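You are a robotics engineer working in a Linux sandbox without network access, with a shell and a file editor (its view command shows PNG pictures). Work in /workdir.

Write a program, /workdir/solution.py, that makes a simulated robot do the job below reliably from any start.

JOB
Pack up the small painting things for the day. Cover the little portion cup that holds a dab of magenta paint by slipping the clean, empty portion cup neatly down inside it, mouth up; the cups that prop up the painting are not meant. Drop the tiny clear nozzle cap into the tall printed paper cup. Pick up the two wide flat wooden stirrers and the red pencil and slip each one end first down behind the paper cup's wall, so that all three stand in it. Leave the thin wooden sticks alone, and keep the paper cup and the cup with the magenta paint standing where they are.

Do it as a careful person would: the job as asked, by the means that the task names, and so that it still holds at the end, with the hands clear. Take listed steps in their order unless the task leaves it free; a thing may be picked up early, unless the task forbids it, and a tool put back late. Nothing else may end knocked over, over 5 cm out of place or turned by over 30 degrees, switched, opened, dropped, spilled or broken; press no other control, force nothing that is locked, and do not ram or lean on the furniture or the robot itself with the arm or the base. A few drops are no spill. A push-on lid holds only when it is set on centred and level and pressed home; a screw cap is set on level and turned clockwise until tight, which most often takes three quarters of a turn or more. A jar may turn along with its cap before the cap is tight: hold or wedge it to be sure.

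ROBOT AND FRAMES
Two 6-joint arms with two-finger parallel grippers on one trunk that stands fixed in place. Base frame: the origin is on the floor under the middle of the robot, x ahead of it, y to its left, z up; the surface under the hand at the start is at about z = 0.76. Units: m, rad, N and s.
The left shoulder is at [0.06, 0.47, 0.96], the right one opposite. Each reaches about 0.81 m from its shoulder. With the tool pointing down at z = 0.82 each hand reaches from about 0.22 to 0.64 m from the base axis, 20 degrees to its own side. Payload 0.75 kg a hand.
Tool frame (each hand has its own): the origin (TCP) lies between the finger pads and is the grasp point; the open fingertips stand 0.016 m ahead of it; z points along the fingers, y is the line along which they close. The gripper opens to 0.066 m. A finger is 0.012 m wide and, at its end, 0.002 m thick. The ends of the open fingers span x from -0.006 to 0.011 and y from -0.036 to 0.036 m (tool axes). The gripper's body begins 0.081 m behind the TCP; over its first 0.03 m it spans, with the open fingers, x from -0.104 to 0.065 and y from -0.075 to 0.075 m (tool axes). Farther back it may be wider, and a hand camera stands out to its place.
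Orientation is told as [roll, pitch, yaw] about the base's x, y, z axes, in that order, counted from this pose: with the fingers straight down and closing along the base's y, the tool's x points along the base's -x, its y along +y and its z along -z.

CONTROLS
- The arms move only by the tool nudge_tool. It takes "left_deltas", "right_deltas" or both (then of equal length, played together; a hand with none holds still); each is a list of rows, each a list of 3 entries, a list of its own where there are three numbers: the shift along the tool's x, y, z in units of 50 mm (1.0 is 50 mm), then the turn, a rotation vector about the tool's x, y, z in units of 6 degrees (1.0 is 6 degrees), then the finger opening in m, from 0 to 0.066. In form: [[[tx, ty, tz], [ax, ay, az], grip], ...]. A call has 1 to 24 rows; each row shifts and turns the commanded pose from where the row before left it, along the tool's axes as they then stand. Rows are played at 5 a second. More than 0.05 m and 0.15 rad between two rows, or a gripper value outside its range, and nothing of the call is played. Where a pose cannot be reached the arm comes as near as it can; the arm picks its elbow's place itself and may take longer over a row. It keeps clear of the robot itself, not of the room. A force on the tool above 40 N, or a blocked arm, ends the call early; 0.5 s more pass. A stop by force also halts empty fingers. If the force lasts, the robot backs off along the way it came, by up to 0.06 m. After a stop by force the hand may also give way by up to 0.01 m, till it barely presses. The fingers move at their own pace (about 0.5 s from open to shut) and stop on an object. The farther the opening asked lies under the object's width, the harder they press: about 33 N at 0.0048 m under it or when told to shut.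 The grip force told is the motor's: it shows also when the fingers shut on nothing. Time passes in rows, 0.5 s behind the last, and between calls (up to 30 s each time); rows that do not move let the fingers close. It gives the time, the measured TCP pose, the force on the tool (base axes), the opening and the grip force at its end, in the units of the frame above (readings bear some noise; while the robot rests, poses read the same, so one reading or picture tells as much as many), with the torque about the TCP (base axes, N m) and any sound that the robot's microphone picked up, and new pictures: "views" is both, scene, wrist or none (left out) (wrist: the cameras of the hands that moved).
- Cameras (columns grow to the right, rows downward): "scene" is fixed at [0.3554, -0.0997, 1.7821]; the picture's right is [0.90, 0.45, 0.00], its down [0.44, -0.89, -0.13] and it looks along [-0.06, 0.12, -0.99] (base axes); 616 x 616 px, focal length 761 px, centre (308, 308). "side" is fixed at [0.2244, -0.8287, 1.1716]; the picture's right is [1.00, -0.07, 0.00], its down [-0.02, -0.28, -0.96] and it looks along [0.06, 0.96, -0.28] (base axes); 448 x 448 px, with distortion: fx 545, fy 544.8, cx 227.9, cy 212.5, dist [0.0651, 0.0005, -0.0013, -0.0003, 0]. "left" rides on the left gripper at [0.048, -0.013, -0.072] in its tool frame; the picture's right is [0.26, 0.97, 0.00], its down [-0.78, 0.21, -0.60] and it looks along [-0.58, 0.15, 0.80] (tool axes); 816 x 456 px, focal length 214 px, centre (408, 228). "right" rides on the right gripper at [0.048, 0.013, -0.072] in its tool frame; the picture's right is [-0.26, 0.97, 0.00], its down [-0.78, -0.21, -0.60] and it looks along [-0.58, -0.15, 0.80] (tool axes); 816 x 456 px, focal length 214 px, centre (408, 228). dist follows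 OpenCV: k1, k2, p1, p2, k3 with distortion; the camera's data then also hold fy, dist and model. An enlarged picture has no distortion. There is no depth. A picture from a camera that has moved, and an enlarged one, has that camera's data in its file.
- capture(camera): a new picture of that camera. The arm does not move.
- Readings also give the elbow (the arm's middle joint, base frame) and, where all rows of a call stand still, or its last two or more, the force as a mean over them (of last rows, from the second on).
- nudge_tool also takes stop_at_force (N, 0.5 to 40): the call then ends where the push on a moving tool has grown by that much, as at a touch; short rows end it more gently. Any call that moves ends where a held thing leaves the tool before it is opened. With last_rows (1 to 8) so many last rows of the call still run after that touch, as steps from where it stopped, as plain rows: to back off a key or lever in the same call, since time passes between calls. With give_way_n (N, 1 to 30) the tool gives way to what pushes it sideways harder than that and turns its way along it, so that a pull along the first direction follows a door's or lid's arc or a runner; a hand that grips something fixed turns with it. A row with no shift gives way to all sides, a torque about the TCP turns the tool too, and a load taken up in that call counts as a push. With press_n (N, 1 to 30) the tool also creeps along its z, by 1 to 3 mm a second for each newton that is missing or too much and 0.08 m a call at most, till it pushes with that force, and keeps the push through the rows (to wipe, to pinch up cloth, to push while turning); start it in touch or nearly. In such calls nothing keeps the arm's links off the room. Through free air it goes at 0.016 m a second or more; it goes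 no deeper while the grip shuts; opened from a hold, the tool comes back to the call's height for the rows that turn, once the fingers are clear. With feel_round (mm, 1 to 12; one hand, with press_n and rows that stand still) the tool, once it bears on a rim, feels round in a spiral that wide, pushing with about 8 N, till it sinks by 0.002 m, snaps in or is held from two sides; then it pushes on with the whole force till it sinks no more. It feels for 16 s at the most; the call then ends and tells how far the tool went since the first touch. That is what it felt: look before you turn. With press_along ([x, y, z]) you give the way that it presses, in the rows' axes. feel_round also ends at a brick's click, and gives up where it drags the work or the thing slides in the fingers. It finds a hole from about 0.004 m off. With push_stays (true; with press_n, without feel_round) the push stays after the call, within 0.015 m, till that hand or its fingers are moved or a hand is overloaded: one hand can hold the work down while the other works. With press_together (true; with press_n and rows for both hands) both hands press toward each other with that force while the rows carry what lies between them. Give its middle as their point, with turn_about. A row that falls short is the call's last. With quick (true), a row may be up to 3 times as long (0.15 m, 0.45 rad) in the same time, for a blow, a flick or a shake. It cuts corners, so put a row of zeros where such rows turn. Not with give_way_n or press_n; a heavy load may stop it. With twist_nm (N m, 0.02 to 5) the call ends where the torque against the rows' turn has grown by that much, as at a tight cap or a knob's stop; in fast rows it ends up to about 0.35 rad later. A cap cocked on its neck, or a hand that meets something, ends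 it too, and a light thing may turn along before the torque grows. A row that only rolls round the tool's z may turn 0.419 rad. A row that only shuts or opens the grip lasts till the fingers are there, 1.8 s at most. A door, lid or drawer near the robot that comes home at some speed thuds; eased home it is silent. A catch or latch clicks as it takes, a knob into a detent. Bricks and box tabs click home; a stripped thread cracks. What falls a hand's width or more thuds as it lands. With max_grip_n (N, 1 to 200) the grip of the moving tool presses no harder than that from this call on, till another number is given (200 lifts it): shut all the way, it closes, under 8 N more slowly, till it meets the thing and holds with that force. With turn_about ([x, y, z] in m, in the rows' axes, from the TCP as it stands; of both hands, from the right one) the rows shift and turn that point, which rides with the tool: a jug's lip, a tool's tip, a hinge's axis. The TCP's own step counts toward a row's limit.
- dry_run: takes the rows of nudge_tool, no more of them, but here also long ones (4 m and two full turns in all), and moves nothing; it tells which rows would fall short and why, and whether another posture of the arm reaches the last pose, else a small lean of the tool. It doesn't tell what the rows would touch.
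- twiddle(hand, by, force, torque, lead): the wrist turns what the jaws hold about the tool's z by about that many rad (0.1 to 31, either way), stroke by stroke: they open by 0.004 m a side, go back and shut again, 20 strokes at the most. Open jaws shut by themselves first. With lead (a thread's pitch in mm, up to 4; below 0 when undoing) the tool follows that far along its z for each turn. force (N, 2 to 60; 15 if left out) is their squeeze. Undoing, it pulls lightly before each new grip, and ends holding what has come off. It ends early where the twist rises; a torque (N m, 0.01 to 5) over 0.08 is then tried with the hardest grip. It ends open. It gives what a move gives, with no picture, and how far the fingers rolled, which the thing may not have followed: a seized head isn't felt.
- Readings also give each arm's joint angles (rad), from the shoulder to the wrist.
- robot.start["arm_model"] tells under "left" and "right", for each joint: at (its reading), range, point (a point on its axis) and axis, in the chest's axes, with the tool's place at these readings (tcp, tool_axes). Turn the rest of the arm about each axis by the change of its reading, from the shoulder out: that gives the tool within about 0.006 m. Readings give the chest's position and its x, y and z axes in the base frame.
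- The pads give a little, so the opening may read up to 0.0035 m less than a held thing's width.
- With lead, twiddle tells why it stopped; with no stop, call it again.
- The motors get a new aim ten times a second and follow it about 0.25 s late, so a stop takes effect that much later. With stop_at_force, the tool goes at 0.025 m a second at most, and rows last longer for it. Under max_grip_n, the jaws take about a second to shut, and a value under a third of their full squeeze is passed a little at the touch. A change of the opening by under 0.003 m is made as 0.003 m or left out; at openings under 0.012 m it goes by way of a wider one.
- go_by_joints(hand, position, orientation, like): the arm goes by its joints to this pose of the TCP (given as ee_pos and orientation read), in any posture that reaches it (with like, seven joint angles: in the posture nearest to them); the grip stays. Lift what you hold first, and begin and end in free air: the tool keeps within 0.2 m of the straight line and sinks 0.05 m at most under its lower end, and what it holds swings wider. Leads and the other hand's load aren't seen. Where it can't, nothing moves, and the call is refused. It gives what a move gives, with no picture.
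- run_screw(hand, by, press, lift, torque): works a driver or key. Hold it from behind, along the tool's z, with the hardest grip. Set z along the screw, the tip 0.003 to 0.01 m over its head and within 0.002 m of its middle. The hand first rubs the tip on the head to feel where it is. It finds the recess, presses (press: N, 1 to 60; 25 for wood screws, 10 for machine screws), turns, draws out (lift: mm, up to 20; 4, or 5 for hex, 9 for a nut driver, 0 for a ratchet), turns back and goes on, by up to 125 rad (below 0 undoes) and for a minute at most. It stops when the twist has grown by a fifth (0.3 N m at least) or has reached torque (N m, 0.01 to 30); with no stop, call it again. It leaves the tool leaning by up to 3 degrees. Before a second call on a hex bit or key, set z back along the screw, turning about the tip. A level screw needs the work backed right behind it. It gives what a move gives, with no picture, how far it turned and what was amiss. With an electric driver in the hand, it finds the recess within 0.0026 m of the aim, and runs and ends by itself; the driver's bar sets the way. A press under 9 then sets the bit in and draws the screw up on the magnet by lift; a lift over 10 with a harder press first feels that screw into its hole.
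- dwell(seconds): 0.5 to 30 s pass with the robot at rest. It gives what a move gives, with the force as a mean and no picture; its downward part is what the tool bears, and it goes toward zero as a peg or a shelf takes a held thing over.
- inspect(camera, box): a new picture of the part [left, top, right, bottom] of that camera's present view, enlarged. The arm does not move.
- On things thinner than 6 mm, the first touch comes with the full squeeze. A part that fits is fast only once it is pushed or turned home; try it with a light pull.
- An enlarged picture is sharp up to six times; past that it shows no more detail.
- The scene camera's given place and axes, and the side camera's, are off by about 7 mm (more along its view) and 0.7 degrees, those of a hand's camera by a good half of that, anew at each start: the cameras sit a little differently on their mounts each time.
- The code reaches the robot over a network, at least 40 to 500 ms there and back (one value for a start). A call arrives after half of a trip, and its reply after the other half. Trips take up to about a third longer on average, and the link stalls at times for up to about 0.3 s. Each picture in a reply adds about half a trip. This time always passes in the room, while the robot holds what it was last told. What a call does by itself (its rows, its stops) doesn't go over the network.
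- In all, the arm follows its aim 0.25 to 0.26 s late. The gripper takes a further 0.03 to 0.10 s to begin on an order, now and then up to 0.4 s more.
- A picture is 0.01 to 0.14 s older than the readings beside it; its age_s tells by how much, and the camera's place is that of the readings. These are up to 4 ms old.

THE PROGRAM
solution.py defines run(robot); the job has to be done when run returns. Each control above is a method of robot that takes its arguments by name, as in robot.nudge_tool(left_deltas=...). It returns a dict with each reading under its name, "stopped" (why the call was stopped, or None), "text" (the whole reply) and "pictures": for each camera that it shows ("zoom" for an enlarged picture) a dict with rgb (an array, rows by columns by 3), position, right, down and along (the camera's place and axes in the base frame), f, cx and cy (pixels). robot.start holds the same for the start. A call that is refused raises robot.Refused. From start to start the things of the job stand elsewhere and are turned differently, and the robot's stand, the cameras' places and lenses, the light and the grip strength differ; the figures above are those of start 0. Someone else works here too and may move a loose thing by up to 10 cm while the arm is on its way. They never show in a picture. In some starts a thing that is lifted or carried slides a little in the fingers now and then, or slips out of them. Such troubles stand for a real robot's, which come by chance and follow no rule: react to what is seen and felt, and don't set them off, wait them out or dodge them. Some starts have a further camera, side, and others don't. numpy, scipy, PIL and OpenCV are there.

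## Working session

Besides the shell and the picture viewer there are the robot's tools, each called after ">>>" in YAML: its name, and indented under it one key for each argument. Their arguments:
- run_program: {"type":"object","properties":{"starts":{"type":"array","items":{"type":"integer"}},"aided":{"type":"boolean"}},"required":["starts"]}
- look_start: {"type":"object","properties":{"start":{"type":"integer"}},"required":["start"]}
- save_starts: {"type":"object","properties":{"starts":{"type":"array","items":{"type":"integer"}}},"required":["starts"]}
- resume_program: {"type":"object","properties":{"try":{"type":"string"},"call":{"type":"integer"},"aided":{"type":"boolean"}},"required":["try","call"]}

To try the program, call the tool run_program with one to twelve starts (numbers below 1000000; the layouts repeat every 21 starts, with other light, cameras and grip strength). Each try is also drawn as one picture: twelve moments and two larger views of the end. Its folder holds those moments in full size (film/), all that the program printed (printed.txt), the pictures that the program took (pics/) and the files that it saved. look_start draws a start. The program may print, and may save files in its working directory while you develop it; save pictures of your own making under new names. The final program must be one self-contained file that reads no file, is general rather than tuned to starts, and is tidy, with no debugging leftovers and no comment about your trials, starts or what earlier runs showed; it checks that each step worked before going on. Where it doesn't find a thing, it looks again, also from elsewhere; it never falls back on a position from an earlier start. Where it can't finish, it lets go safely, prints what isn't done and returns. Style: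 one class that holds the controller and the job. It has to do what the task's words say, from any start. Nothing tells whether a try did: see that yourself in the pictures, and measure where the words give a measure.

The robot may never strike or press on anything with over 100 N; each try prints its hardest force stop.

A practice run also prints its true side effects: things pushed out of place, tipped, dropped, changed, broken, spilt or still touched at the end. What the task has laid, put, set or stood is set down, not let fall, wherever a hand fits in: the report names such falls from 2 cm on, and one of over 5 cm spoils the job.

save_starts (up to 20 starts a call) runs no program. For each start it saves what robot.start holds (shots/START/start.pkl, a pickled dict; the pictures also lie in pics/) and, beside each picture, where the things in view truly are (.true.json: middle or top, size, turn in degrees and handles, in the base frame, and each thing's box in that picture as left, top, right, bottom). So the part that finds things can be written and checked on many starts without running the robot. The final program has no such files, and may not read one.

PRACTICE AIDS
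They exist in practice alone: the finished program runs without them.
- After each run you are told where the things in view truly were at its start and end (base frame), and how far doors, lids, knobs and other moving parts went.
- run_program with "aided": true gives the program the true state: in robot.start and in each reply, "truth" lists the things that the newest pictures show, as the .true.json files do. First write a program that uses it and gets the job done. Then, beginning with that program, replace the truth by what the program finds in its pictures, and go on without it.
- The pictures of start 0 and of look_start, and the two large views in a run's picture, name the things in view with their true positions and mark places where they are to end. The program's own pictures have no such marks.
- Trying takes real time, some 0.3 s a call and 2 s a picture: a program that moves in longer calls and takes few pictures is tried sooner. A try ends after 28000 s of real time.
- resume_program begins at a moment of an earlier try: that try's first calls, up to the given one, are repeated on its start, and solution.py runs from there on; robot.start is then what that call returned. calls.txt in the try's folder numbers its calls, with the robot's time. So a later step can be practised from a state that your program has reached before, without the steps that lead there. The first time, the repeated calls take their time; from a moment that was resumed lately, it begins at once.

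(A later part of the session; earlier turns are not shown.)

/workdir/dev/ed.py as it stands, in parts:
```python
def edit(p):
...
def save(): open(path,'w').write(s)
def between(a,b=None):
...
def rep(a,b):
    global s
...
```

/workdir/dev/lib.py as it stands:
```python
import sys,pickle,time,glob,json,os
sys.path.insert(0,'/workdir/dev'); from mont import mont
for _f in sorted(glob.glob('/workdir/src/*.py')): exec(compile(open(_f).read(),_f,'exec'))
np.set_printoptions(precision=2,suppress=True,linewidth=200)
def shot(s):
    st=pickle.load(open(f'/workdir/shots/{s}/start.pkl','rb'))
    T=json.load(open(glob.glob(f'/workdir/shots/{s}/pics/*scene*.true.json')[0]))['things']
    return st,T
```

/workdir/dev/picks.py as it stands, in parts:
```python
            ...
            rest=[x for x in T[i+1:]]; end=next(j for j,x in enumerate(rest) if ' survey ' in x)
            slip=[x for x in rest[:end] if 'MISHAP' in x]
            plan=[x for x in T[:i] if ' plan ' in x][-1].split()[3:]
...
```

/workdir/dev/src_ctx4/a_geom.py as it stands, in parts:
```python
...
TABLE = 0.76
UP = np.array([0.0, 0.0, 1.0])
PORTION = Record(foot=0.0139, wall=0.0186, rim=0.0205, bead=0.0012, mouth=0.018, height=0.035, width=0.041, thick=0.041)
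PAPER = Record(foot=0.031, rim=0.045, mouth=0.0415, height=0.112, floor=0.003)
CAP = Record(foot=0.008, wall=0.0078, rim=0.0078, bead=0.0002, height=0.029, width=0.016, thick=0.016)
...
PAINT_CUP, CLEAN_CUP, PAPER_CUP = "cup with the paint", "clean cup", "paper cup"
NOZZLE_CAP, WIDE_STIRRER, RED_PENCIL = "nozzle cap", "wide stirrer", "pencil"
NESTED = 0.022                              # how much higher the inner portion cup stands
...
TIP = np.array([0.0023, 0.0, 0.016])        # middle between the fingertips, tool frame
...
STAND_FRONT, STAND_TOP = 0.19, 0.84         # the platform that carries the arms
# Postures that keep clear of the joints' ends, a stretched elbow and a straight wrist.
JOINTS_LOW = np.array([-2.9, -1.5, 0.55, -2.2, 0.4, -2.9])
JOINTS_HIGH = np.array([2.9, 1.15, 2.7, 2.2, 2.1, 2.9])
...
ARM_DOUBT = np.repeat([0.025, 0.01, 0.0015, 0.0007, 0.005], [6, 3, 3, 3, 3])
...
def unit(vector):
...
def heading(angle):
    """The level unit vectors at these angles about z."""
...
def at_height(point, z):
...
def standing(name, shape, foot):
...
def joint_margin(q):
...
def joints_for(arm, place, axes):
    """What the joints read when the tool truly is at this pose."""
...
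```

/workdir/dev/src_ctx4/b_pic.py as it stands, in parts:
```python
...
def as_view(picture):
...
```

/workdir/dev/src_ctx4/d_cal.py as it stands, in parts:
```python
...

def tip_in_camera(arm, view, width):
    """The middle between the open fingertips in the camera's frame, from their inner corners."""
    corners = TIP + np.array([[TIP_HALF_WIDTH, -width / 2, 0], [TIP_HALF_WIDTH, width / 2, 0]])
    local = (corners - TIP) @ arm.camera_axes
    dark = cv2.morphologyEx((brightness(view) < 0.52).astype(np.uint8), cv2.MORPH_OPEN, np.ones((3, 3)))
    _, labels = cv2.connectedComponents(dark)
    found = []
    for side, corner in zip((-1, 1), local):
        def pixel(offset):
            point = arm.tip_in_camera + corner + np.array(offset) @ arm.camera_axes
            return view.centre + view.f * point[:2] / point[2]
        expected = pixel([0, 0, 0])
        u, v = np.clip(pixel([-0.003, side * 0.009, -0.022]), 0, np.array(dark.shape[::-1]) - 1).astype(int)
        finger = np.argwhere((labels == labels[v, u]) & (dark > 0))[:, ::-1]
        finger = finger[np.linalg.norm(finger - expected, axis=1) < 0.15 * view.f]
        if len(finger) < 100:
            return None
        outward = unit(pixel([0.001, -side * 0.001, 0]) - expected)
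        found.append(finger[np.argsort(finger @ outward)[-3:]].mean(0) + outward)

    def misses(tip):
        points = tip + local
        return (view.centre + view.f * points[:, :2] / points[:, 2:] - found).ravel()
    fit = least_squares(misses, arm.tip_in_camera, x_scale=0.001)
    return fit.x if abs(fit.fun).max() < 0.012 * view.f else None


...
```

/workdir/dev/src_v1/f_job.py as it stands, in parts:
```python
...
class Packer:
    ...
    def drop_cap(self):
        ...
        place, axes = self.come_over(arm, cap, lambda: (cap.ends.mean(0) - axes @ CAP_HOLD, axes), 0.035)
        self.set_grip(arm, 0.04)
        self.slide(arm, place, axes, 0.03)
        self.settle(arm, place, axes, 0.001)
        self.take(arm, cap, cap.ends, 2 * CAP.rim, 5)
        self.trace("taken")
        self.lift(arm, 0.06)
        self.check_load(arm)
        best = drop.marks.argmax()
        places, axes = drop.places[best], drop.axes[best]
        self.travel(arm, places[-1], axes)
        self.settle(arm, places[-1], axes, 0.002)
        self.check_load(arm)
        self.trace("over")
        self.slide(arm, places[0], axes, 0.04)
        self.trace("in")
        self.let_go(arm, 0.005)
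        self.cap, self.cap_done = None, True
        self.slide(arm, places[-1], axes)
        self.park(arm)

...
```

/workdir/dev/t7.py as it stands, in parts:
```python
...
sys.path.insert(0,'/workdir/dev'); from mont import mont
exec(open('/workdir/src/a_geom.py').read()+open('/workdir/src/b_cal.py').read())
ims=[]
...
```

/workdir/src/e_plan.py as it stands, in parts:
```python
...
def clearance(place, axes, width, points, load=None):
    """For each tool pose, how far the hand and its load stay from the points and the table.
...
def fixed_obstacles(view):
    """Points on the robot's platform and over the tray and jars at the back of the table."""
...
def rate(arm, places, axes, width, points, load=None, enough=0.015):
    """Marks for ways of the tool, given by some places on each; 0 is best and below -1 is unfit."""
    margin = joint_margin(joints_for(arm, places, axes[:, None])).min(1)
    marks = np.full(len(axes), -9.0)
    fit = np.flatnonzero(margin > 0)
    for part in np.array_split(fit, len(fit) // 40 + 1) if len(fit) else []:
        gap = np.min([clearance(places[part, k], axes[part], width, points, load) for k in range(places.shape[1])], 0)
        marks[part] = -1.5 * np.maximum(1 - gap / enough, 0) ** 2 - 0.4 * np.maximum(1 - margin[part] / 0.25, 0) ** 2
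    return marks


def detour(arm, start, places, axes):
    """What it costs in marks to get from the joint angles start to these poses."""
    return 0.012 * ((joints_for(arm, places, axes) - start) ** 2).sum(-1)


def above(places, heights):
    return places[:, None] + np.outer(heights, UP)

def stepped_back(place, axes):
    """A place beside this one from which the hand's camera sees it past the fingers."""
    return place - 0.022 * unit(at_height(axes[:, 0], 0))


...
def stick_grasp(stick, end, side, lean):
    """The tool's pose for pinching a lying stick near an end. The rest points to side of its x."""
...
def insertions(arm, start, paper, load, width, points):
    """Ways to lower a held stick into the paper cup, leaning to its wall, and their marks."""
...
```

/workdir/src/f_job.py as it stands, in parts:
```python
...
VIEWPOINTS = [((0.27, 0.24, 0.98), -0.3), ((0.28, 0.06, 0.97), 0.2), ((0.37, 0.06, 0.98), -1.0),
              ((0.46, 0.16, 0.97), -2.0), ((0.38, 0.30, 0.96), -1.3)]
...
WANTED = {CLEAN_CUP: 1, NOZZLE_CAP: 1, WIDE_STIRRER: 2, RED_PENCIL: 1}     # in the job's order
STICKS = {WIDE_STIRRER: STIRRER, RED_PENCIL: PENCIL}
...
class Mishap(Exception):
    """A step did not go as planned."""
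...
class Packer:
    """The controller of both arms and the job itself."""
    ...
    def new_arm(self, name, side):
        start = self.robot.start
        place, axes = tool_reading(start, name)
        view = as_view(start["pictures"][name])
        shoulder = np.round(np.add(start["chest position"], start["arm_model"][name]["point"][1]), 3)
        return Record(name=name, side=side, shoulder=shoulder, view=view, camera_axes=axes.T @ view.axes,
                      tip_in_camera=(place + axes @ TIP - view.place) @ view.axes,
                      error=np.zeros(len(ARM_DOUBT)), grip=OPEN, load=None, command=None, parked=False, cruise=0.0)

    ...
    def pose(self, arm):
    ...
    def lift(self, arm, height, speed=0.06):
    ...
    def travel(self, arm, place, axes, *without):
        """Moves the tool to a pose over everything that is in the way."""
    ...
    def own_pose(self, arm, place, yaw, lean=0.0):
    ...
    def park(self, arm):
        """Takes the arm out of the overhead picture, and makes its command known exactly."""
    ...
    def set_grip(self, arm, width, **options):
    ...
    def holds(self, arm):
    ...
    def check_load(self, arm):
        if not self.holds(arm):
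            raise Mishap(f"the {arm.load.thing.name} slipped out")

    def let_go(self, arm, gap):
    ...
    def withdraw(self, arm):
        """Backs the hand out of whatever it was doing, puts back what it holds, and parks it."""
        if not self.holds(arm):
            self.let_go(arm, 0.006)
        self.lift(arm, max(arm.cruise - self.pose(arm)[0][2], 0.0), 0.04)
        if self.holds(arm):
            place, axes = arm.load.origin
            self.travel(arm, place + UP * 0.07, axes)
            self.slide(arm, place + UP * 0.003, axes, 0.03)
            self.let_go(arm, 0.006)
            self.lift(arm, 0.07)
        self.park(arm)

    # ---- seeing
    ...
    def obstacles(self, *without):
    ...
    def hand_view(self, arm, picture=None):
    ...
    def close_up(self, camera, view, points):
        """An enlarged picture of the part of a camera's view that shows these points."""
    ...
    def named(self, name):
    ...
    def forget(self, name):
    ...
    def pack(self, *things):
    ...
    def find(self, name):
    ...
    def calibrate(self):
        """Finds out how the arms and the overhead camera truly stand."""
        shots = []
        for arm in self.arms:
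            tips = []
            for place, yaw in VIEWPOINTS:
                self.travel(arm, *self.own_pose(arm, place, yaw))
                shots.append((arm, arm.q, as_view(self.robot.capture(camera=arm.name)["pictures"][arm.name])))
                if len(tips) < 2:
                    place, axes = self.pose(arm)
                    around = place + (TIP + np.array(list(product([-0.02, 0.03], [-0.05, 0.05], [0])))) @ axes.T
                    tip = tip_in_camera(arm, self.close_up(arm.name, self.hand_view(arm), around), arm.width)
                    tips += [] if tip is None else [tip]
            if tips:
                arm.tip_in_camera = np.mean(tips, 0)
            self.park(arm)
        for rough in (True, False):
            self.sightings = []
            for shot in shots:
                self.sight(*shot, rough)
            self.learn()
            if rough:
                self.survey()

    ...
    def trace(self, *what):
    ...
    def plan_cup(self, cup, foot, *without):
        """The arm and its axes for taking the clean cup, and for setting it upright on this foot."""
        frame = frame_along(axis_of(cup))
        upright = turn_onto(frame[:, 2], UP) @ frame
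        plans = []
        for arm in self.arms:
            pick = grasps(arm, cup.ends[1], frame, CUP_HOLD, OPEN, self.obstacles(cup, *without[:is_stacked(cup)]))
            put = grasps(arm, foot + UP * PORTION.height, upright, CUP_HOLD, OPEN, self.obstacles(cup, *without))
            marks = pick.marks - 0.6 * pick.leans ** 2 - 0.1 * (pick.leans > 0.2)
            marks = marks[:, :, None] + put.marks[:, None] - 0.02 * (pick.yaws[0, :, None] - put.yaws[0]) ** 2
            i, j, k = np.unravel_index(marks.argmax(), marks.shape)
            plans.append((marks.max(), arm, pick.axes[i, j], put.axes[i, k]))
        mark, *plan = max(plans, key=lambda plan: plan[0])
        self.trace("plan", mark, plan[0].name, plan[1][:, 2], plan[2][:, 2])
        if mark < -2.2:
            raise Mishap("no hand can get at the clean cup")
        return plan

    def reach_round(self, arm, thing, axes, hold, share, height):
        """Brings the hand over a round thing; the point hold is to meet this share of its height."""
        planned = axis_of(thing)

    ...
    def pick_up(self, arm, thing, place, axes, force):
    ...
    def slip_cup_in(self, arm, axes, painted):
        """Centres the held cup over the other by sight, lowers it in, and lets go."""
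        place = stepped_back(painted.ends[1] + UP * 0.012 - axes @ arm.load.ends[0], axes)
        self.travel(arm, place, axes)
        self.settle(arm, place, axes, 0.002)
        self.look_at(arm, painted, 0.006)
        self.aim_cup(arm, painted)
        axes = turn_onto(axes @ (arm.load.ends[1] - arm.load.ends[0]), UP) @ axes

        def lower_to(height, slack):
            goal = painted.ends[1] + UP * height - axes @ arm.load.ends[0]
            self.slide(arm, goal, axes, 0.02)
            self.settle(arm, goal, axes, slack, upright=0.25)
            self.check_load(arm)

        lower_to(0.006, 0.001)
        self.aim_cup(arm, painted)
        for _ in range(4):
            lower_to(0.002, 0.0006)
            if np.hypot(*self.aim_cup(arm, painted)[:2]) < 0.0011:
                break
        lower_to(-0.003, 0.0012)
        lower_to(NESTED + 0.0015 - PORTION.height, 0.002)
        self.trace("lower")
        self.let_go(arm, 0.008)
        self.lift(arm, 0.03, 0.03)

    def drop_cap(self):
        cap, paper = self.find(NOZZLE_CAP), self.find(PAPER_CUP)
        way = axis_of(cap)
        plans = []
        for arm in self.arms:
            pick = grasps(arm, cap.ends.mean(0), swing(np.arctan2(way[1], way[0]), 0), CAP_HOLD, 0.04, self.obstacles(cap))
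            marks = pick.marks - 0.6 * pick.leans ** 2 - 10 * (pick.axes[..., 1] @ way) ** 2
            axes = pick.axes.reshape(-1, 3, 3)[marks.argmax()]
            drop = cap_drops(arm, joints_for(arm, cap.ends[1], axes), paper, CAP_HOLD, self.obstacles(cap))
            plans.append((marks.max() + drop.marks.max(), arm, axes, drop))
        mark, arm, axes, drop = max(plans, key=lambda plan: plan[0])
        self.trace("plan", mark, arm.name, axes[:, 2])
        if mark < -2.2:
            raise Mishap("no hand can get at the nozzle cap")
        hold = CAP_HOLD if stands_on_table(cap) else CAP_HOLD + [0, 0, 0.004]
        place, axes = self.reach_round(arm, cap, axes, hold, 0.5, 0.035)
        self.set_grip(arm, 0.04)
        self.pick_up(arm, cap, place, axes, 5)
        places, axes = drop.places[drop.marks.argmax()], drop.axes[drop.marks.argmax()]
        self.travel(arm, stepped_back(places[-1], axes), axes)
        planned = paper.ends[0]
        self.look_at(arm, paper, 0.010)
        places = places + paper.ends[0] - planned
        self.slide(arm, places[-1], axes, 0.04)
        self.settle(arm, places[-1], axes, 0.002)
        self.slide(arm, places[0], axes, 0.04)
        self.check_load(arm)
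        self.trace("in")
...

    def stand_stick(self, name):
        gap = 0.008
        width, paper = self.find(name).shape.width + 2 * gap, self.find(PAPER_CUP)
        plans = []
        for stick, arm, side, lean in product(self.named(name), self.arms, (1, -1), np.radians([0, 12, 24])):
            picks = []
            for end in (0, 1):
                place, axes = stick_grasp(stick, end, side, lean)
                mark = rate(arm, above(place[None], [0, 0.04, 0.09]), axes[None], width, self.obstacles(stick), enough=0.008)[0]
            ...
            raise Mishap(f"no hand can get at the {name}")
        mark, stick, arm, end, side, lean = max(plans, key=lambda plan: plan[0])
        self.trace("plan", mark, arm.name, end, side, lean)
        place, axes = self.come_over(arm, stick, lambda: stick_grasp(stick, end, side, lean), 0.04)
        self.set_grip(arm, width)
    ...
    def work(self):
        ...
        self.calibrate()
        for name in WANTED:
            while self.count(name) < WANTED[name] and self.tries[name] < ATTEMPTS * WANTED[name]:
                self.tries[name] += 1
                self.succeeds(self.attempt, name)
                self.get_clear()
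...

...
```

View /workdir/dev/v.png

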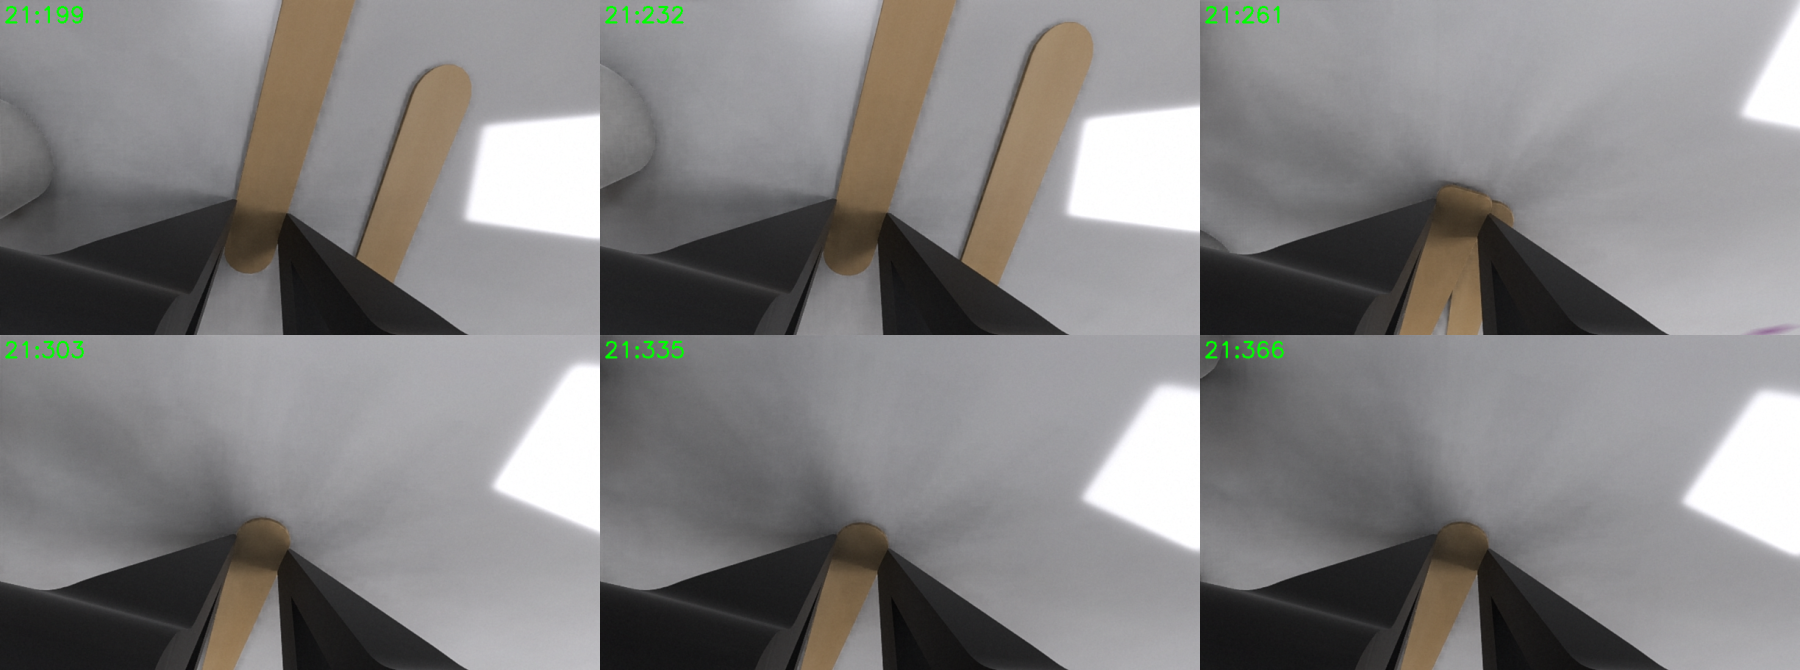

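```bash
cd /workdir; sed -i "s/slip=\[x for x in rest\[:end\] if 'MISHAP' in x\]/slip=[x for x in rest[:end] if 'MISHAP' in x and ('slipped' in x or 'left the tool' in x)]/" dev/picks.py; python3 dev/picks.py 011 012 013 014 015 016 017 2>&1 | cut -c1-150 | awk '{print}' | sed 's/; the com.*//'
```

```text
011_start1 90 left 0 1 0.209 touch 0.64 ease -0.1 shut -0.2 Fz 14.5 9.5 w 17.1 
011_start1 126 left 0 1 0.0 touch 0.08 ease 0.0 shut -0.1 Fz 12.7 6.6 w 17.1 
011_start2 103 left 0 1 0.209 touch 0.48 ease 0.0 shut 0.2 Fz 14.9 9.7 w 17.1 
011_start2 138 left 1 1 0.209 touch 0.33 ease 0.0 shut 0.0 Fz 13.7 11.0 w 17.3 
011_start3 97 left 1 1 0.209 touch 0.4 ease 0.1 shut 0.1 Fz 10.3 6.7 w 17.2 
011_start3 127 left 1 -1 0.209 touch 1.16 ease 0.0 shut 0.0 Fz 10.2 6.8 w 17.2 
011_start4 109 left 0 1 0.209 touch -0.03 ease 0.1 shut -0.1 Fz 10.1 7.0 w 17.3 
011_start4 139 left 0 1 0.209 touch 0.18 ease 0.0 shut 0.1 Fz 13.7 11.0 w 17.3 
011_start6 101 left 1 1 0.209 touch -0.09 ease 0.0 shut 0.0 Fz 11.3 7.2 w 17.2 
011_start6 130 left 0 1 0.209 touch -0.12 ease 0.1 shut 0.0 Fz 8.4 6.0 w 17.2 
011_start8 106 left 1 1 0.0 touch 0.5 ease 0.0 shut -0.1 Fz 5.9 4.5 w 17.2 
011_start8 139 left 0 1 0.0 touch 0.45 ease 0.0 shut 0.0 Fz 11.3 8.9 w 17.2 
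012_start1 113 left 0 1 0.209 touch -0.16 ease 0.0 shut 0.1 Fz 14.2 7.8 w 17.1 
012_start1 149 left 0 1 0.209 touch -0.34 ease -0.1 shut 0.2 Fz 9.6 6.8 w 17.1 
012_start6 440 left 1 1 0.209 touch 0.1 ease 0.0 shut 0.2 Fz 12.1 8.5 w 17.2 
012_start6 480 left 1 1 0.0 touch 0.17 ease 0.1 shut 0.0 Fz 11.1 6.4 w 17.2 
012_start8 131 left 1 1 0.209 touch 0.63 ease 0.0 shut -0.1 Fz 9.6 5.7 w 17.2 SLIP +3 dt 4.2 dz 56 topped: stopped in row 5 (left hand): the held thin
012_start8 160 left 1 -1 0.0 touch 0.5 ease 0.0 shut -0.1 Fz 11.5 8.7 w 17.2 
012_start8 198 left 1 1 0.209 touch 0.36 ease 0.0 shut 0.0 Fz 12.1 7.7 w 17.2 
012_start9 169 left 1 1 0.209 touch 0.18 ease 0.0 shut 0.0 Fz 9.7 6.4 w 17.0 
012_start9 207 left 1 1 0.209 touch 0.34 ease 0.0 shut -0.3 Fz 8.4 5.6 w 17.0 
013_start10 157 left 0 1 0.209 touch 0.18 ease 0.0 shut 0.1 Fz 12.1 8.9 w 17.1 
013_start10 204 left 1 1 0.0 touch 0.21 ease 0.0 shut 0.1 Fz 12.1 8.7 w 17.1 
013_start9 131 left 1 1 0.209 touch -0.09 ease 0.0 shut 0.2 Fz 11.6 7.4 w 17.0 
013_start9 168 left 1 1 0.209 touch -0.24 ease 0.0 shut 0.1 Fz 8.2 7.1 w 17.0 
014_start11 106 left 0 1 0.0 touch 0.14 ease 0.0 shut 0.0 Fz 8.9 8.0 w 17.0 
014_start11 142 left 0 1 0.0 touch 0.02 ease 0.0 shut 0.0 Fz 10.5 7.6 w 17.3 
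014_start12 100 left 0 1 0.0 touch -0.36 ease 0.0 shut 0.2 Fz 13.7 8.8 w 17.3 
014_start12 141 left 1 1 0.209 touch -0.52 ease 0.1 shut 0.2 Fz 12.5 7.8 w 17.3 
014_start13 116 left 0 1 0.0 touch -0.88 ease 0.0 shut 0.0 Fz 14.5 10.4 w 17.1 
014_start15 122 left 0 1 0.0 touch -0.15 ease 0.3 shut -0.2 Fz 10.0 5.6 w 17.3 
014_start15 165 left 0 1 0.0 touch 0.07 ease 0.0 shut 0.0 Fz 14.4 10.8 w 17.3 
014_start16 121 left 1 1 0.209 touch -0.07 ease 0.0 shut -0.1 Fz 11.5 6.6 w 17.1 
014_start16 157 left 0 1 0.209 touch 0.07 ease 0.0 shut 0.1 Fz 9.0 6.0 w 17.1 
014_start17 107 left 0 1 0.0 touch 0.34 ease 0.1 shut 0.0 Fz 10.8 7.5 w 17.2 
014_start17 163 left 0 -1 0.0 touch 0.66 ease 0.0 shut -0.1 Fz 7.0 3.9 w 17.2 
015_start18 153 left 1 1 0.209 touch -0.08 ease 0.0 shut -0.1 Fz 9.2 7.9 w 17.2 
015_start18 190 left 1 1 0.209 touch -0.23 ease 0.1 shut 0.0 Fz 9.7 5.1 w 17.2 
015_start18 227 left 1 1 0.209 touch 0.26 ease 0.0 shut -0.1 Fz 8.6 4.3 w 17.2 
015_start19 145 left 1 1 0.209 touch -0.16 ease 0.0 shut 0.0 Fz 10.2 8.2 w 17.1 
015_start19 183 left 1 1 0.209 touch -0.25 ease 0.0 shut 0.1 Fz 11.3 10.3 w 17.1 
015_start19 226 left 0 1 0.209 touch -0.36 ease 0.0 shut 0.1 Fz 10.1 6.7 w 17.1 
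015_start20 166 left 1 1 0.209 touch -0.23 ease 0.0 shut 0.1 Fz 11.5 8.9 w 17.2 
015_start20 202 left 1 1 0.209 touch -0.38 ease 0.0 shut 0.2 Fz 7.6 6.0 w 17.2 
015_start20 238 left 1 -1 0.209 touch 0.19 ease 0.0 shut 0.0 Fz 9.9 8.5 w 17.2 
016_start0 234 left 0 1 0.0 touch -0.02 ease 0.0 shut -0.1 Fz 10.3 6.6 w 17.2 SLIP +5 dt 9.6 dz 183 opped: stopped in row 13 (left hand): the held thi
016_start0 271 left 1 1 0.209 touch -0.04 ease 0.1 shut 0.0 Fz 11.0 8.3 w 17.2 
016_start0 312 left 0 1 0.209 touch -0.17 ease 0.0 shut 0.0 Fz 9.2 7.0 w 17.2 
016_start2 437 left 0 1 0.209 touch 0.09 ease 0.0 shut 0.2 Fz 10.1 5.7 w 17.1 
016_start2 487 left 1 1 0.209 touch 0.25 ease 0.0 shut 0.0 Fz 10.7 7.6 w 17.1 
016_start2 561 left 0 1 0.0 touch 0.45 ease 0.0 shut -0.2 Fz 7.1 4.7 w 17.3 
016_start3 165 left 1 -1 0.209 touch 1.22 ease 0.0 shut 0.2 Fz 10.0 6.4 w 17.2 
016_start3 207 left 1 -1 0.209 touch 0.84 ease 0.1 shut -0.1 Fz 16.3 10.2 w 17.2 
016_start4 227 left 0 1 0.209 touch -0.34 ease 0.0 shut 0.3 Fz 10.0 7.2 w 17.3 
016_start4 268 left 0 1 0.209 touch -0.13 ease 0.0 shut 0.0 Fz 9.6 8.2 w 17.3 
016_start4 315 left 0 1 0.209 touch -0.15 ease 0.0 shut 0.0 Fz 13.1 9.3 w 17.0 
016_start4 356 left 0 1 0.209 touch -0.17 ease 0.0 shut 0.0 Fz 11.0 7.7 w 17.3 
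016_start4 397 left 0 1 0.209 touch -0.01 ease 0.0 shut 0.1 Fz 12.4 9.0 w 17.0 
016_start4 441 left 0 1 0.209 touch -0.22 ease 0.1 shut 0.1 Fz 12.7 9.1 w 17.0 
016_start4 486 left 1 -1 0.209 touch 0.73 ease 0.1 shut -0.1 Fz 7.6 4.0 w 17.0 
017_start21 198 left 0 1 0.209 touch -6.73 ease 0.0 shut -0.2 Fz 9.8 6.5 w 17.1 SLIP +3 dt 4.6 dz 87 topped: stopped in row 9 (left hand): the held th
017_start21 231 left 0 1 0.209 touch -6.67 ease 0.0 shut -0.2 Fz 9.3 7.2 w 17.1 SLIP +5 dt 7.8 dz 152 opped: stopped in row 10 (left hand): the held t
017_start21 260 left 1 -1 0.209 touch -4.3 ease 0.0 shut 0.1 Fz 8.1 4.0 w 17.1 
017_start21 302 left 0 -1 0.209 touch -6.14 ease 0.0 shut 0.3 Fz 12.1 6.1 w 17.1 SLIP +3 dt 4.5 dz 84 topped: stopped in row 8 (left hand): the held t
017_start21 334 left 0 -1 0.209 touch -6.02 ease 0.0 shut 0.1 Fz 12.3 8.1 w 17.1 SLIP +2 dt 1.8 dz 12 topped: stopped in row 4 (left hand): the held t
017_start21 365 left 0 -1 0.209 touch -5.84 ease 0.0 shut 0.0 Fz 10.0 5.9 w 17.1 SLIP +2 dt 1.9 dz 11 topped: stopped in row 4 (left hand): the held t
017_start21 391 left 0 -1 0.209 touch -5.77 ease 0.0 shut -0.2 Fz 12.9 8.1 w 17.1 SLIP +2 dt 1.8 dz 11 topped: stopped in row 4 (left hand): the held 
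017_start21 420 left 0 -1 0.209 touch -5.76 ease 0.0 shut -0.1 Fz 11.0 7.9 w 17.1 
017_start22 225 left 0 1 0.0 touch 0.04 ease 0.0 shut 0.2 Fz 9.1 4.7 w 17.3 
017_start22 262 left 0 1 0.0 touch -0.18 ease 0.0 shut 0.0 Fz 8.7 8.0 w 17.3 
017_start23 119 left 0 1 0.0 touch 0.55 ease 0.0 shut -0.2 Fz 13.8 8.1 w 17.2 
017_start23 158 left 1 1 0.209 touch 0.47 ease 0.0 shut 0.1 Fz 11.4 7.7 w 17.2 
017_start24 105 left 1 1 0.209 touch -0.36 ease 0.0 shut 0.1 Fz 15.3 10.8 w 17.2 
017_start24 145 left 1 -1 0.209 touch 0.5 ease 0.0 shut 0.1 Fz 10.8 4.8 w 17.2 
017_start25 103 left 0 1 0.209 touch -0.46 ease 0.1 shut -0.1 Fz 6.7 4.0 w 17.1 
017_start25 138 left 0 1 0.209 touch -0.35 ease 0.0 shut 0.0 Fz 10.7 6.1 w 17.1 
017_start26 112 left 1 1 0.209 touch -0.37 ease 0.0 shut 0.1 Fz 8.8 5.7 w 17.0 
017_start26 154 left 0 1 0.209 touch 0.02 ease 0.0 shut -0.1 Fz 8.6 6.8 w 17.3 
017_start27 106 left 1 1 0.209 touch 0.41 ease 0.0 shut 0.1 Fz 10.7 6.9 w 17.2 
017_start27 162 left 0 -1 0.0 touch 0.52 ease 0.0 shut 0.0 Fz 9.9 6.4 w 17.2 
017_start28 111 left 1 1 0.209 touch 1.18 ease 0.0 shut 0.1 Fz 9.0 5.1 w 17.3 
017_start28 147 left 1 1 0.209 touch 1.57 ease 0.0 shut 0.0 Fz 9.8 6.6 w 17.3 
```

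```bash
cd /workdir; cat > /tmp/e.py <<'EOF'
import sys; sys.path.insert(0,'/workdir/dev')
from ed import edit, save, between, rep
edit('src/a_geom.py')
rep('''# Postures that keep clear of the joints' ends, a stretched elbow and a straight wrist.
JOINTS_LOW = np.array([-2.9, -1.5, 0.55, -2.2, 0.4, -2.9])''','''# Postures that keep clear of the joints' ends, a straight wrist and a stretched elbow,
# at which the joints' friction reads as a large force.
JOINTS_LOW = np.array([-2.9, -1.5, 0.85, -2.2, 0.4, -2.9])''')
save()
edit('src/d_cal.py')
rep('''def tip_in_camera(arm, view, width):
    """The middle between the open fingertips in the camera's frame, from their inner corners."""
''','''def tip_in_camera(arm, views, width):
    """The middle between the open fingertips in the camera's frame, from their inner corners.

    The fingers are what stays dark in all of these pictures.
    """
    view = Record(**{**vars(views[0]), "rgb": np.max([view.rgb for view in views], 0)})
''')
rep('''        if len(finger) < 100:
            return None
''','''        if len(finger) < 100:
            return arm.tip_in_camera
''')
rep('''< 0.012 * view.f else None''','''< 0.012 * view.f else arm.tip_in_camera''')
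save()
edit('src/e_plan.py')
rep('''** 2 - 0.4 * np.maximum(1 - margin[part] / 0.25, 0) ** 2
    return marks
''','''** 2 - 0.4 * np.maximum(1 - margin[part] / 0.25, 0) ** 2
    return marks - misgiving(arm, places[:, 0], axes)


def misgiving(arm, places, axes):
    """What it costs in marks to use this arm again, the more so where it had a setback."""
    alike = [np.exp(((axes * old_axes).sum((1, 2)) - 3) / 0.3 - ((places - place) ** 2).sum(1) / 0.03)
             for place, old_axes in arm.setbacks]
    return 0.5 * np.tanh(0.15 * len(alike) + 0.6 * sum(alike))
''')
rep('''def stepped_back(place, axes):
    """A place beside this one from which the hand's camera sees it past the fingers."""
    return place - 0.022 * unit(at_height(axes[:, 0], 0))
''','''def stepped_back(arm, place, axes):
    """A place beside this one from which the hand's camera sees it past the fingers, if in reach."""
    back = place - 0.022 * unit(at_height(axes[:, 0], 0))
    return back if joint_margin(joints_for(arm, back, axes)) > 0 else place
''')
save()
edit('src/f_job.py')
rep('''parked=False, cruise=0.0)''','''parked=False, cruise=0.0,
                      setbacks=[])''')
rep('''        if not self.holds(arm):
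            self.let_go(arm, 0.006)
        self.lift(arm, max(''','''        arm.setbacks += [self.pose(arm)] + ([arm.load.origin] if arm.load else [])
        if not self.holds(arm):
            self.let_go(arm, 0.006)
        self.lift(arm, max(''')
rep(between('''            tips = []
''','''            self.park(arm)
        for rough'''),'''            fingers = []
            for viewpoint in VIEWPOINTS:
                self.travel(arm, *self.own_pose(arm, *viewpoint))
                shots.append((arm, arm.q, as_view(self.robot.capture(camera=arm.name)["pictures"][arm.name])))
                place, axes = self.pose(arm)
                around = place + (TIP + np.array(list(product([-0.02, 0.03], [-0.05, 0.05], [0])))) @ axes.T
                fingers.append(self.close_up(arm.name, self.hand_view(arm), around))
            arm.tip_in_camera = tip_in_camera(arm, fingers, arm.width)
''')
rep('stepped_back(painted','stepped_back(arm, painted')
rep('stepped_back(places','stepped_back(arm, places')
rep('''        for name in WANTED:
            while self''','''        for name in WANTED:
            for arm in self.arms:
                arm.setbacks = []
            while self''')
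rep('''    def drop_cap(self):
        cap, paper = self.find(NOZZLE_CAP), self.find(PAPER_CUP)
        way''','''    def plan_cap(self, cap, paper):
        """The arm and its axes for taking the cap, and its places and axes for dropping it."""
        way''')
rep('''            plans.append((marks.max() + drop.marks.max(), arm, axes, drop))
        mark, arm, axes, drop = max(plans, key=lambda plan: plan[0])
        self.trace("plan", mark, arm.name, axes[:, 2])
        if mark < -2.2:
            raise Mishap("no hand can get at the nozzle cap")
''','''            best = drop.marks.argmax()
            plans.append((marks.max() + drop.marks[best], arm, axes, drop.places[best], drop.axes[best]))
        mark, *plan = max(plans, key=lambda plan: plan[0])
        self.trace("plan", mark, plan[0].name, plan[1][:, 2], plan[3][:, 2])
        if mark < -2.2:
            raise Mishap("no hand can get at the nozzle cap")
        return plan

    def drop_cap(self):
        cap, paper = self.find(NOZZLE_CAP), self.find(PAPER_CUP)
        arm, picking, places, axes = self.plan_cap(cap, paper)
''')
rep('''        place, axes = self.reach_round(arm, cap, axes, hold, 0.5, 0.035)
        self.set_grip(arm, 0.04)
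        self.pick_up(arm, cap, place, axes, 5)
        places, axes = drop.places[drop.marks.argmax()], drop.axes[drop.marks.argmax()]
''','''        place, picking = self.reach_round(arm, cap, picking, hold, 0.5, 0.035)
        self.set_grip(arm, 0.04)
        self.pick_up(arm, cap, place, picking, 5)
''')
rep('''    def stand_stick(self, name):
        gap = 0.008
        width, paper = self.find(name).shape.width + 2 * gap, self.find(PAPER_CUP)
        plans = []
''','''    def plan_stick(self, name, paper, width):
        """Which stick of this name to take next, with which arm, and how."""
        plans = []
''')
rep('''        mark, stick, arm, end, side, lean = max(plans, key=lambda plan: plan[0])
        self.trace("plan", mark, arm.name, end, side, lean)
''','''        mark, *plan = max(plans, key=lambda plan: plan[0])
        self.trace("plan", mark, plan[1].name, *plan[2:])
        return plan

    def stand_stick(self, name):
        gap = 0.008
        width, paper = self.find(name).shape.width + 2 * gap, self.find(PAPER_CUP)
        stick, arm, end, side, lean = self.plan_stick(name, paper, width)
''')
save()
EOF
python3 /tmp/e.py && dev/build.sh dev/hooks.py; cat > dev/t25.py <<'EOF'
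exec(open('/workdir/dev/lib.py').read())
class R0:
    def __init__(s,start): s.start=start
for pre in sys.argv[1:]:
  for d in sorted(glob.glob(f'/workdir/runs/{pre}*')):
    L=pickle.load(open(d+'/log.pkl','rb')); P=Packer(R0(L[0][4])); o=''
    for arm in P.arms:
        vs=[Record(**v) for k,n,cam,v,r in L if k=='zoom' and n<42 and cam==arm.name and len(r['points'])==4]
        o+=f" {arm.name} {len(vs)} {len({tuple(v.centre) for v in vs})} {np.round(-arm.camera_axes@(tip_in_camera(arm,vs,0.066)-arm.tip_in_camera)*1e3,1)}"
    print(d[14:],o)
EOF
python3 dev/t25.py 014 015 017; python3 - <<'EOF'
import json,glob
print(json.load(open(glob.glob('/workdir/shots/3/pics/*scene*.true.json')[0]))['things'][:7])
EOF
```

```text
1781 solution.py
014_start11  left 2 1 [-2.3  4.2  2.8] right 2 1 [ 2.7  1.8 -5.8]
014_start12  left 2 1 [ 1.1  3.1 -2.8] right 2 1 [-3.7 -2.6  2.5]
014_start13  left 2 1 [ 3.3  1.6 -5.8] right 2 1 [ 0.4 -0.6  2.6]
014_start15  left 2 1 [ 1.   0.7 -3.1] right 2 1 [ 2.2 -1.9  0.2]
014_start16  left 2 1 [-4.1 -1.5 -0.3] right 2 1 [ 3.   1.4 -3.3]
014_start17  left 2 1 [-1.3 -2.9 -2.8] right 2 1 [-0.6 -0.2  6.4]
015_start18  left 2 1 [ 3.   1.2 -7.5] right 2 1 [1.3 5.3 0. ]
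015_start19  left 2 1 [ 1.4  2.2 -3.3] right 2 1 [-6.6 -0.5 10.3]
015_start20  left 4 1 [-6.9  0.8  2. ] right 2 1 [-4.8 -0.3  2.5]
017_start21  left 2 1 [-3.1  0.2  6.5] right 2 1 [ 2.6  6.7 -5.7]
017_start22  left 2 1 [ 4.5  1.9 -6.5] right 4 1 [-6.7  1.9  4.8]
017_start23  left 2 1 [ 3.8 -1.3 -1.3] right 2 1 [0.7 1.6 0.3]
017_start24  left 2 1 [ 4.2  4.2 -0.4] right 3 1 [ 1.2 -2.7  0.9]
017_start25  left 2 1 [-3.9  4.1  3.4] right 2 1 [-2.8  1.4  4.4]
017_start26  left 2 1 [-0.3 -1.7 -0.1] right 2 1 [-1.3  3.6 -1.4]
017_start27  left 2 1 [-0.   0.3  0.7] right 2 1 [-1.2  4.1  3.2]
017_start28  left 2 1 [-1.1 -1.3 -9.2] right 2 1 [ 1.1 -4.7  1.9]
[{'name': 'clean portion cup', 'centre': [0.5, 0.05, 0.777], 'size': [0.042, 0.04, 0.035], 'yaw': -90.0, 'tilt': 0, 'foot_top_z': [0.76, 0.795], 'box': [241, 412, 278, 450]}, {'name': 'clean portion cup', 'centre': [0.428, 0.055, 0.777], 'size': [0.042, 0.04, 0.035], 'yaw': 123.0, 'tilt': 0, 'foot_top_z': [0.76, 0.795], 'box': [293, 376, 329, 412]}, {'name': 'nozzle cap', 'centre': [0.374, -0.011, 0.775], 'size': [0.016, 0.015, 0.029], 'yaw': -110.0, 'tilt': 0, 'foot_top_z': [0.76, 0.789], 'box': [304, 317, 317, 334]}, {'name': 'paper cup', 'centre': [0.52, -0.06, 0.816], 'size': [0.09, 0.088, 0.112], 'yaw': -90.0, 'tilt': 0, 'foot_top_z': [0.76, 0.872], 'box': [134, 314, 218, 399]}, {'name': 'wide stirrer', 'centre': [0.506, 0.188, 0.761], 'size': [0.15, 0.018, 0.002], 'yaw': -21.0, 'tilt': 0, 'foot_top_z': [0.76, 0.762], 'box': [270, 504, 394, 559]}, {'name': 'wide stirrer', 'centre': [0.433, 0.126, 0.761], 'size': [0.15, 0.018, 0.002], 'yaw': 170.0, 'tilt': 0, 'foot_top_z': [0.76, 0.762], 'box': [288, 412, 402, 486]}, {'name': 'pencil', 'centre': [0.491, -0.172, 0.764], 'size': [0.172, 0.008, 0.008], 'yaw': -12.0, 'tilt': 0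, 'foot_top_z': [0.76, 0.768], 'box': [86, 255, 217, 322]}]
```

```bash
cd /workdir; cat > dev/plans.py <<'EOF'
exec(open('/workdir/dev/lib.py').read())
class R0:
    def __init__(s,start): s.start=start
class Off(Packer):
    def trace(s,tag,*a): s.o+=f' {a[0]:5.2f}{a[1][0]}'
def world(k,rng=None,move=0):
    st,T=shot(k); P=Off(R0(st)); P.o=''; P.fixed=fixed_obstacles(P.overhead)
    P.fixed=P.fixed[(P.fixed[:,2]==STAND_TOP)]
    cups=[t for t in T if t['name']=='clean portion cup']
    for t,nm in zip(cups,(CLEAN_CUP,PAINT_CUP)): P.loose.append(standing(nm,PORTION,at_height(t['centre'],TABLE)))
    for t in T:
        c=np.array(t['centre'])
        if t['name']==NOZZLE_CAP: P.loose.append(standing(NOZZLE_CAP,CAP,at_height(c,TABLE)))
        if t['name']==PAPER_CUP: P.loose.append(standing(PAPER_CUP,PAPER,at_height(c,TABLE)))
        if t['name'] in STICKS: sh=STICKS[t['name']]; P.loose.append(Record(name=t['name'],shape=sh,ends=c+np.outer([-.5,.5],heading(np.radians(t['yaw'])))*sh.length))
    if rng:
        for arm in P.arms: arm.error=rng.normal(size=18)*ARM_DOUBT*0.8
    return P
def job(P):
    paper=P.named(PAPER_CUP)[0]
    def guard(f):
        try: return f()
        except Mishap as m: P.o+=' FAIL'
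        except IndexError: P.o+=' ?'
    def cup():
        c,p=P.named(CLEAN_CUP)[0],P.named(PAINT_CUP)[0]; P.plan_cup(c,p.ends[0]+UP*NESTED,p); c.ends=p.ends+UP*NESTED
    def cap():
        P.plan_cap(P.named(NOZZLE_CAP)[0],paper); P.forget(NOZZLE_CAP)
    def stick(name):
        w=STICKS[name].width+0.016; s,arm,end,side,lean=P.plan_stick(name,paper,w)
        place,axes=stick_grasp(s,end,side,lean); load=Record(ends=(s.ends[[end,1-end]]-place)@axes,shape=s.shape)
        ways=insertions(arm,joints_for(arm,place,axes),paper,load,w,P.obstacles(s)); b=ways.marks.argmax()
        P.o+=f"(e{joints_for(arm,ways.places[b],ways.axes[b])[:,2].min():.2f} g{clearance(ways.places[b],np.array([ways.axes[b]]*3),w,P.obstacles(s),load).min()*1e3:2.0f})"
        foot=paper.ends[0]+UP*0.003-heading(ways.towards[b])*0.025; rest=paper.ends[1]+heading(ways.towards[b])*0.04
        s.ends=np.array([foot,foot+unit(rest-foot)*s.shape.length]); P.pack(s)
    guard(cup); guard(cap)
    for nm in (WIDE_STIRRER,WIDE_STIRRER,RED_PENCIL): guard(lambda:stick(nm))
if __name__=='__main__':
    JOINTS_LOW[2]=float(sys.argv[1])
    for k in range(21):
        P=world(k); job(P); print(k,(P.named(PAPER_CUP)[0].ends[0,:2]*1e3).astype(int),P.o,flush=True)
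EOF
(python3 dev/plans.py 0.55 > /tmp/a.txt &  python3 dev/plans.py 0.85 > /tmp/b.txt; wait); cat /tmp/a.txt; echo; cat /tmp/b.txt
```

```text
Still running in the background as job /tmp/bash_jobs.1000/8f8435f5d744 (pid 5373).
```

```bash
cat /tmp/a.txt; echo; cat /tmp/b.txt
```

```text
0 [425 -57]  -0.02l -0.18r -0.06l(e1.09 g16) -0.40l(e0.99 g 9) -1.36r(e1.79 g 1)
1 [506  -4]  -0.02l -0.17r -0.12l(e1.05 g16) -0.42l(e1.21 g 9) -1.36r(e1.00 g 1)
2 [420 -60]  -0.02l -0.16r -0.06l(e1.08 g16) -0.37l(e1.00 g 9) -1.34r(e1.81 g 1)
3 [520 -60]  -0.04l -0.15r -0.17l(e1.13 g16) -0.57l(e1.33 g 9) -1.30r(e1.04 g 1)
4 [454 -79]  -0.01l -0.12r -0.16l(e1.02 g14) -0.39l(e1.03 g 9) -1.40r(e1.82 g 1)
5 [420 -60]  -0.02l -0.10r -0.06l(e1.08 g16) -0.41l(e1.00 g 9) -1.30r(e1.22 g 1)
6 [ 421 -106]  -0.05l -0.10r -0.13l(e0.89 g15) -0.58l(e0.68 g 9) -1.34r(e1.45 g 1)
7 [476   7]  -0.02l -0.15l -0.06l(e1.02 g16) -0.39l(e1.30 g 9) -1.29r(e1.04 g 1)
8 [470 -60]  -0.02l -0.11r -0.08l(e0.90 g16) -0.48l(e1.18 g 8) -1.30r(e1.07 g 1)
9 [420 -60]  -0.01l -0.10r -0.06l(e1.08 g16) -0.39l(e1.00 g 9) -1.31r(e1.22 g 1)
10 [ 470 -110]  -0.07l -0.10r -0.17l(e0.95 g13) -0.48l(e0.70 g 9) -1.28r(e1.66 g 1)
11 [460 -47]  -0.02l -0.12r -0.13l(e1.14 g14) -0.38l(e1.16 g 9) -1.30r(e1.67 g 1)
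12 [470 -10]  -0.01l -0.12r -0.06l(e0.92 g16) -0.39l(e1.26 g 9) -1.28r(e1.17 g 1)
13 [463   2]  -0.04l -0.12l -0.06l(e1.04 g16) -0.38l(e1.35 g 9) -1.36r(e1.19 g 1)
14 [470 -10]  -0.02l -0.10r -0.08l(e0.92 g16) -0.39l(e1.26 g 9) -1.28r(e1.17 g 1)
15 [456 -44]  -0.03l -0.10r -0.13l(e1.18 g14) -0.37l(e1.20 g 9) -1.30r(e1.01 g 1)
16 [393 -52]  -0.02l -0.10r -0.06l(e0.85 g16) -0.32l(e1.40 g 9) -1.28r(e1.57 g 1)
17 [470 -60]  -0.02l -0.43l -0.13l(e1.02 g14) -0.42l(e1.05 g 9) -1.30r(e1.07 g 1)

0 [425 -57]  -0.02l -0.18r -0.06l(e1.09 g16) -0.40l(e1.28 g 9) -1.36r(e1.79 g 1)
1 [506  -4]  -0.06l -0.47r -0.14l(e1.15 g16) -0.53l(e1.01 g 8) -1.32r(e1.23 g 2)
2 [420 -60]  -0.02l -0.17r -0.06l(e1.08 g16) -0.41l(e1.28 g 9) -1.34r(e1.81 g 1)
3 [520 -60]  -0.10l -0.18r -0.17l(e1.13 g16) -0.57l(e1.33 g 9) -1.32r(e1.04 g 1)
4 [454 -79]  -0.04l -0.12r -0.18l(e1.12 g14) -0.44l(e1.03 g 9) -1.40r(e1.82 g 1)
5 [420 -60]  -0.02l -0.10r -0.06l(e1.08 g16) -0.46l(e1.28 g 9) -1.30r(e1.22 g 1)
6 [ 421 -106]  -0.12l -0.10r -0.14l(e1.06 g14) -0.56l(e1.04 g 9) -1.36r(e1.47 g 1)
7 [476   7]  -0.02l -0.25l -0.10l(e1.32 g13) -0.41l(e1.30 g 9) -1.31r(e1.04 g 1)
8 [470 -60]  -0.06l -0.12r -0.16l(e1.11 g12) -0.49l(e1.36 g 9) -1.30r(e1.32 g 1)
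9 [420 -60]  -0.01l -0.10r -0.06l(e1.08 g16) -0.45l(e1.28 g 9) -1.31r(e1.22 g 1)
10 [ 470 -110]  -0.12l -0.10r -0.18l(e1.14 g13) -0.73l(e1.37 g 8) -1.21r(e1.38 g 2)
11 [460 -47]  -0.04l -0.15r -0.13l(e1.14 g14) -0.38l(e1.16 g 9) -1.30r(e1.67 g 1)
12 [470 -10]  -0.01l -0.18r -0.09l(e1.25 g13) -0.41l(e1.26 g 9) -1.28r(e1.17 g 1)
13 [463   2]  -0.04l -0.19l -0.09l(e1.04 g16) -0.38l(e1.35 g 9) -1.39r(e1.10 g 1)
14 [470 -10]  -0.02l -0.19r -0.12l(e1.10 g15) -0.51l(e1.08 g 8) -1.28r(e1.19 g 1)
15 [456 -44]  -0.04l -0.12r -0.13l(e1.18 g14) -0.37l(e1.20 g 9) -1.32r(e1.67 g 1)
16 [393 -52]  -0.02l -0.10r -0.07l(e1.21 g16) -0.36l(e1.18 g 9) -1.30r(e1.24 g 1)
17 [470 -60]  -0.04l -0.57l -0.15l(e1.24 g17) -0.43l(e1.03 g 9) -1.28r(e1.44 g 1)
18 [420 -60]  -0.00l -0.10r -0.06l(e1.08 g16) -0.45l(e1.28 g 9) -1.30r(e1.22 g 1)
```

```bash
sleep 45; tail -3 /tmp/b.txt; pgrep -f plans.py
```

```text
18 [420 -60]  -0.00l -0.10r -0.06l(e1.08 g16) -0.45l(e1.28 g 9) -1.30r(e1.22 g 1)
19 [420 -60]  -0.02l -0.11r -0.06l(e1.08 g16) -0.54l(e1.28 g 9) -1.30r(e1.22 g 1)
20 [520 -60]  -0.10l -0.19r -0.17l(e1.13 g16) -0.37l(e1.20 g 9) -1.36r(e1.33 g 1)
5377
```

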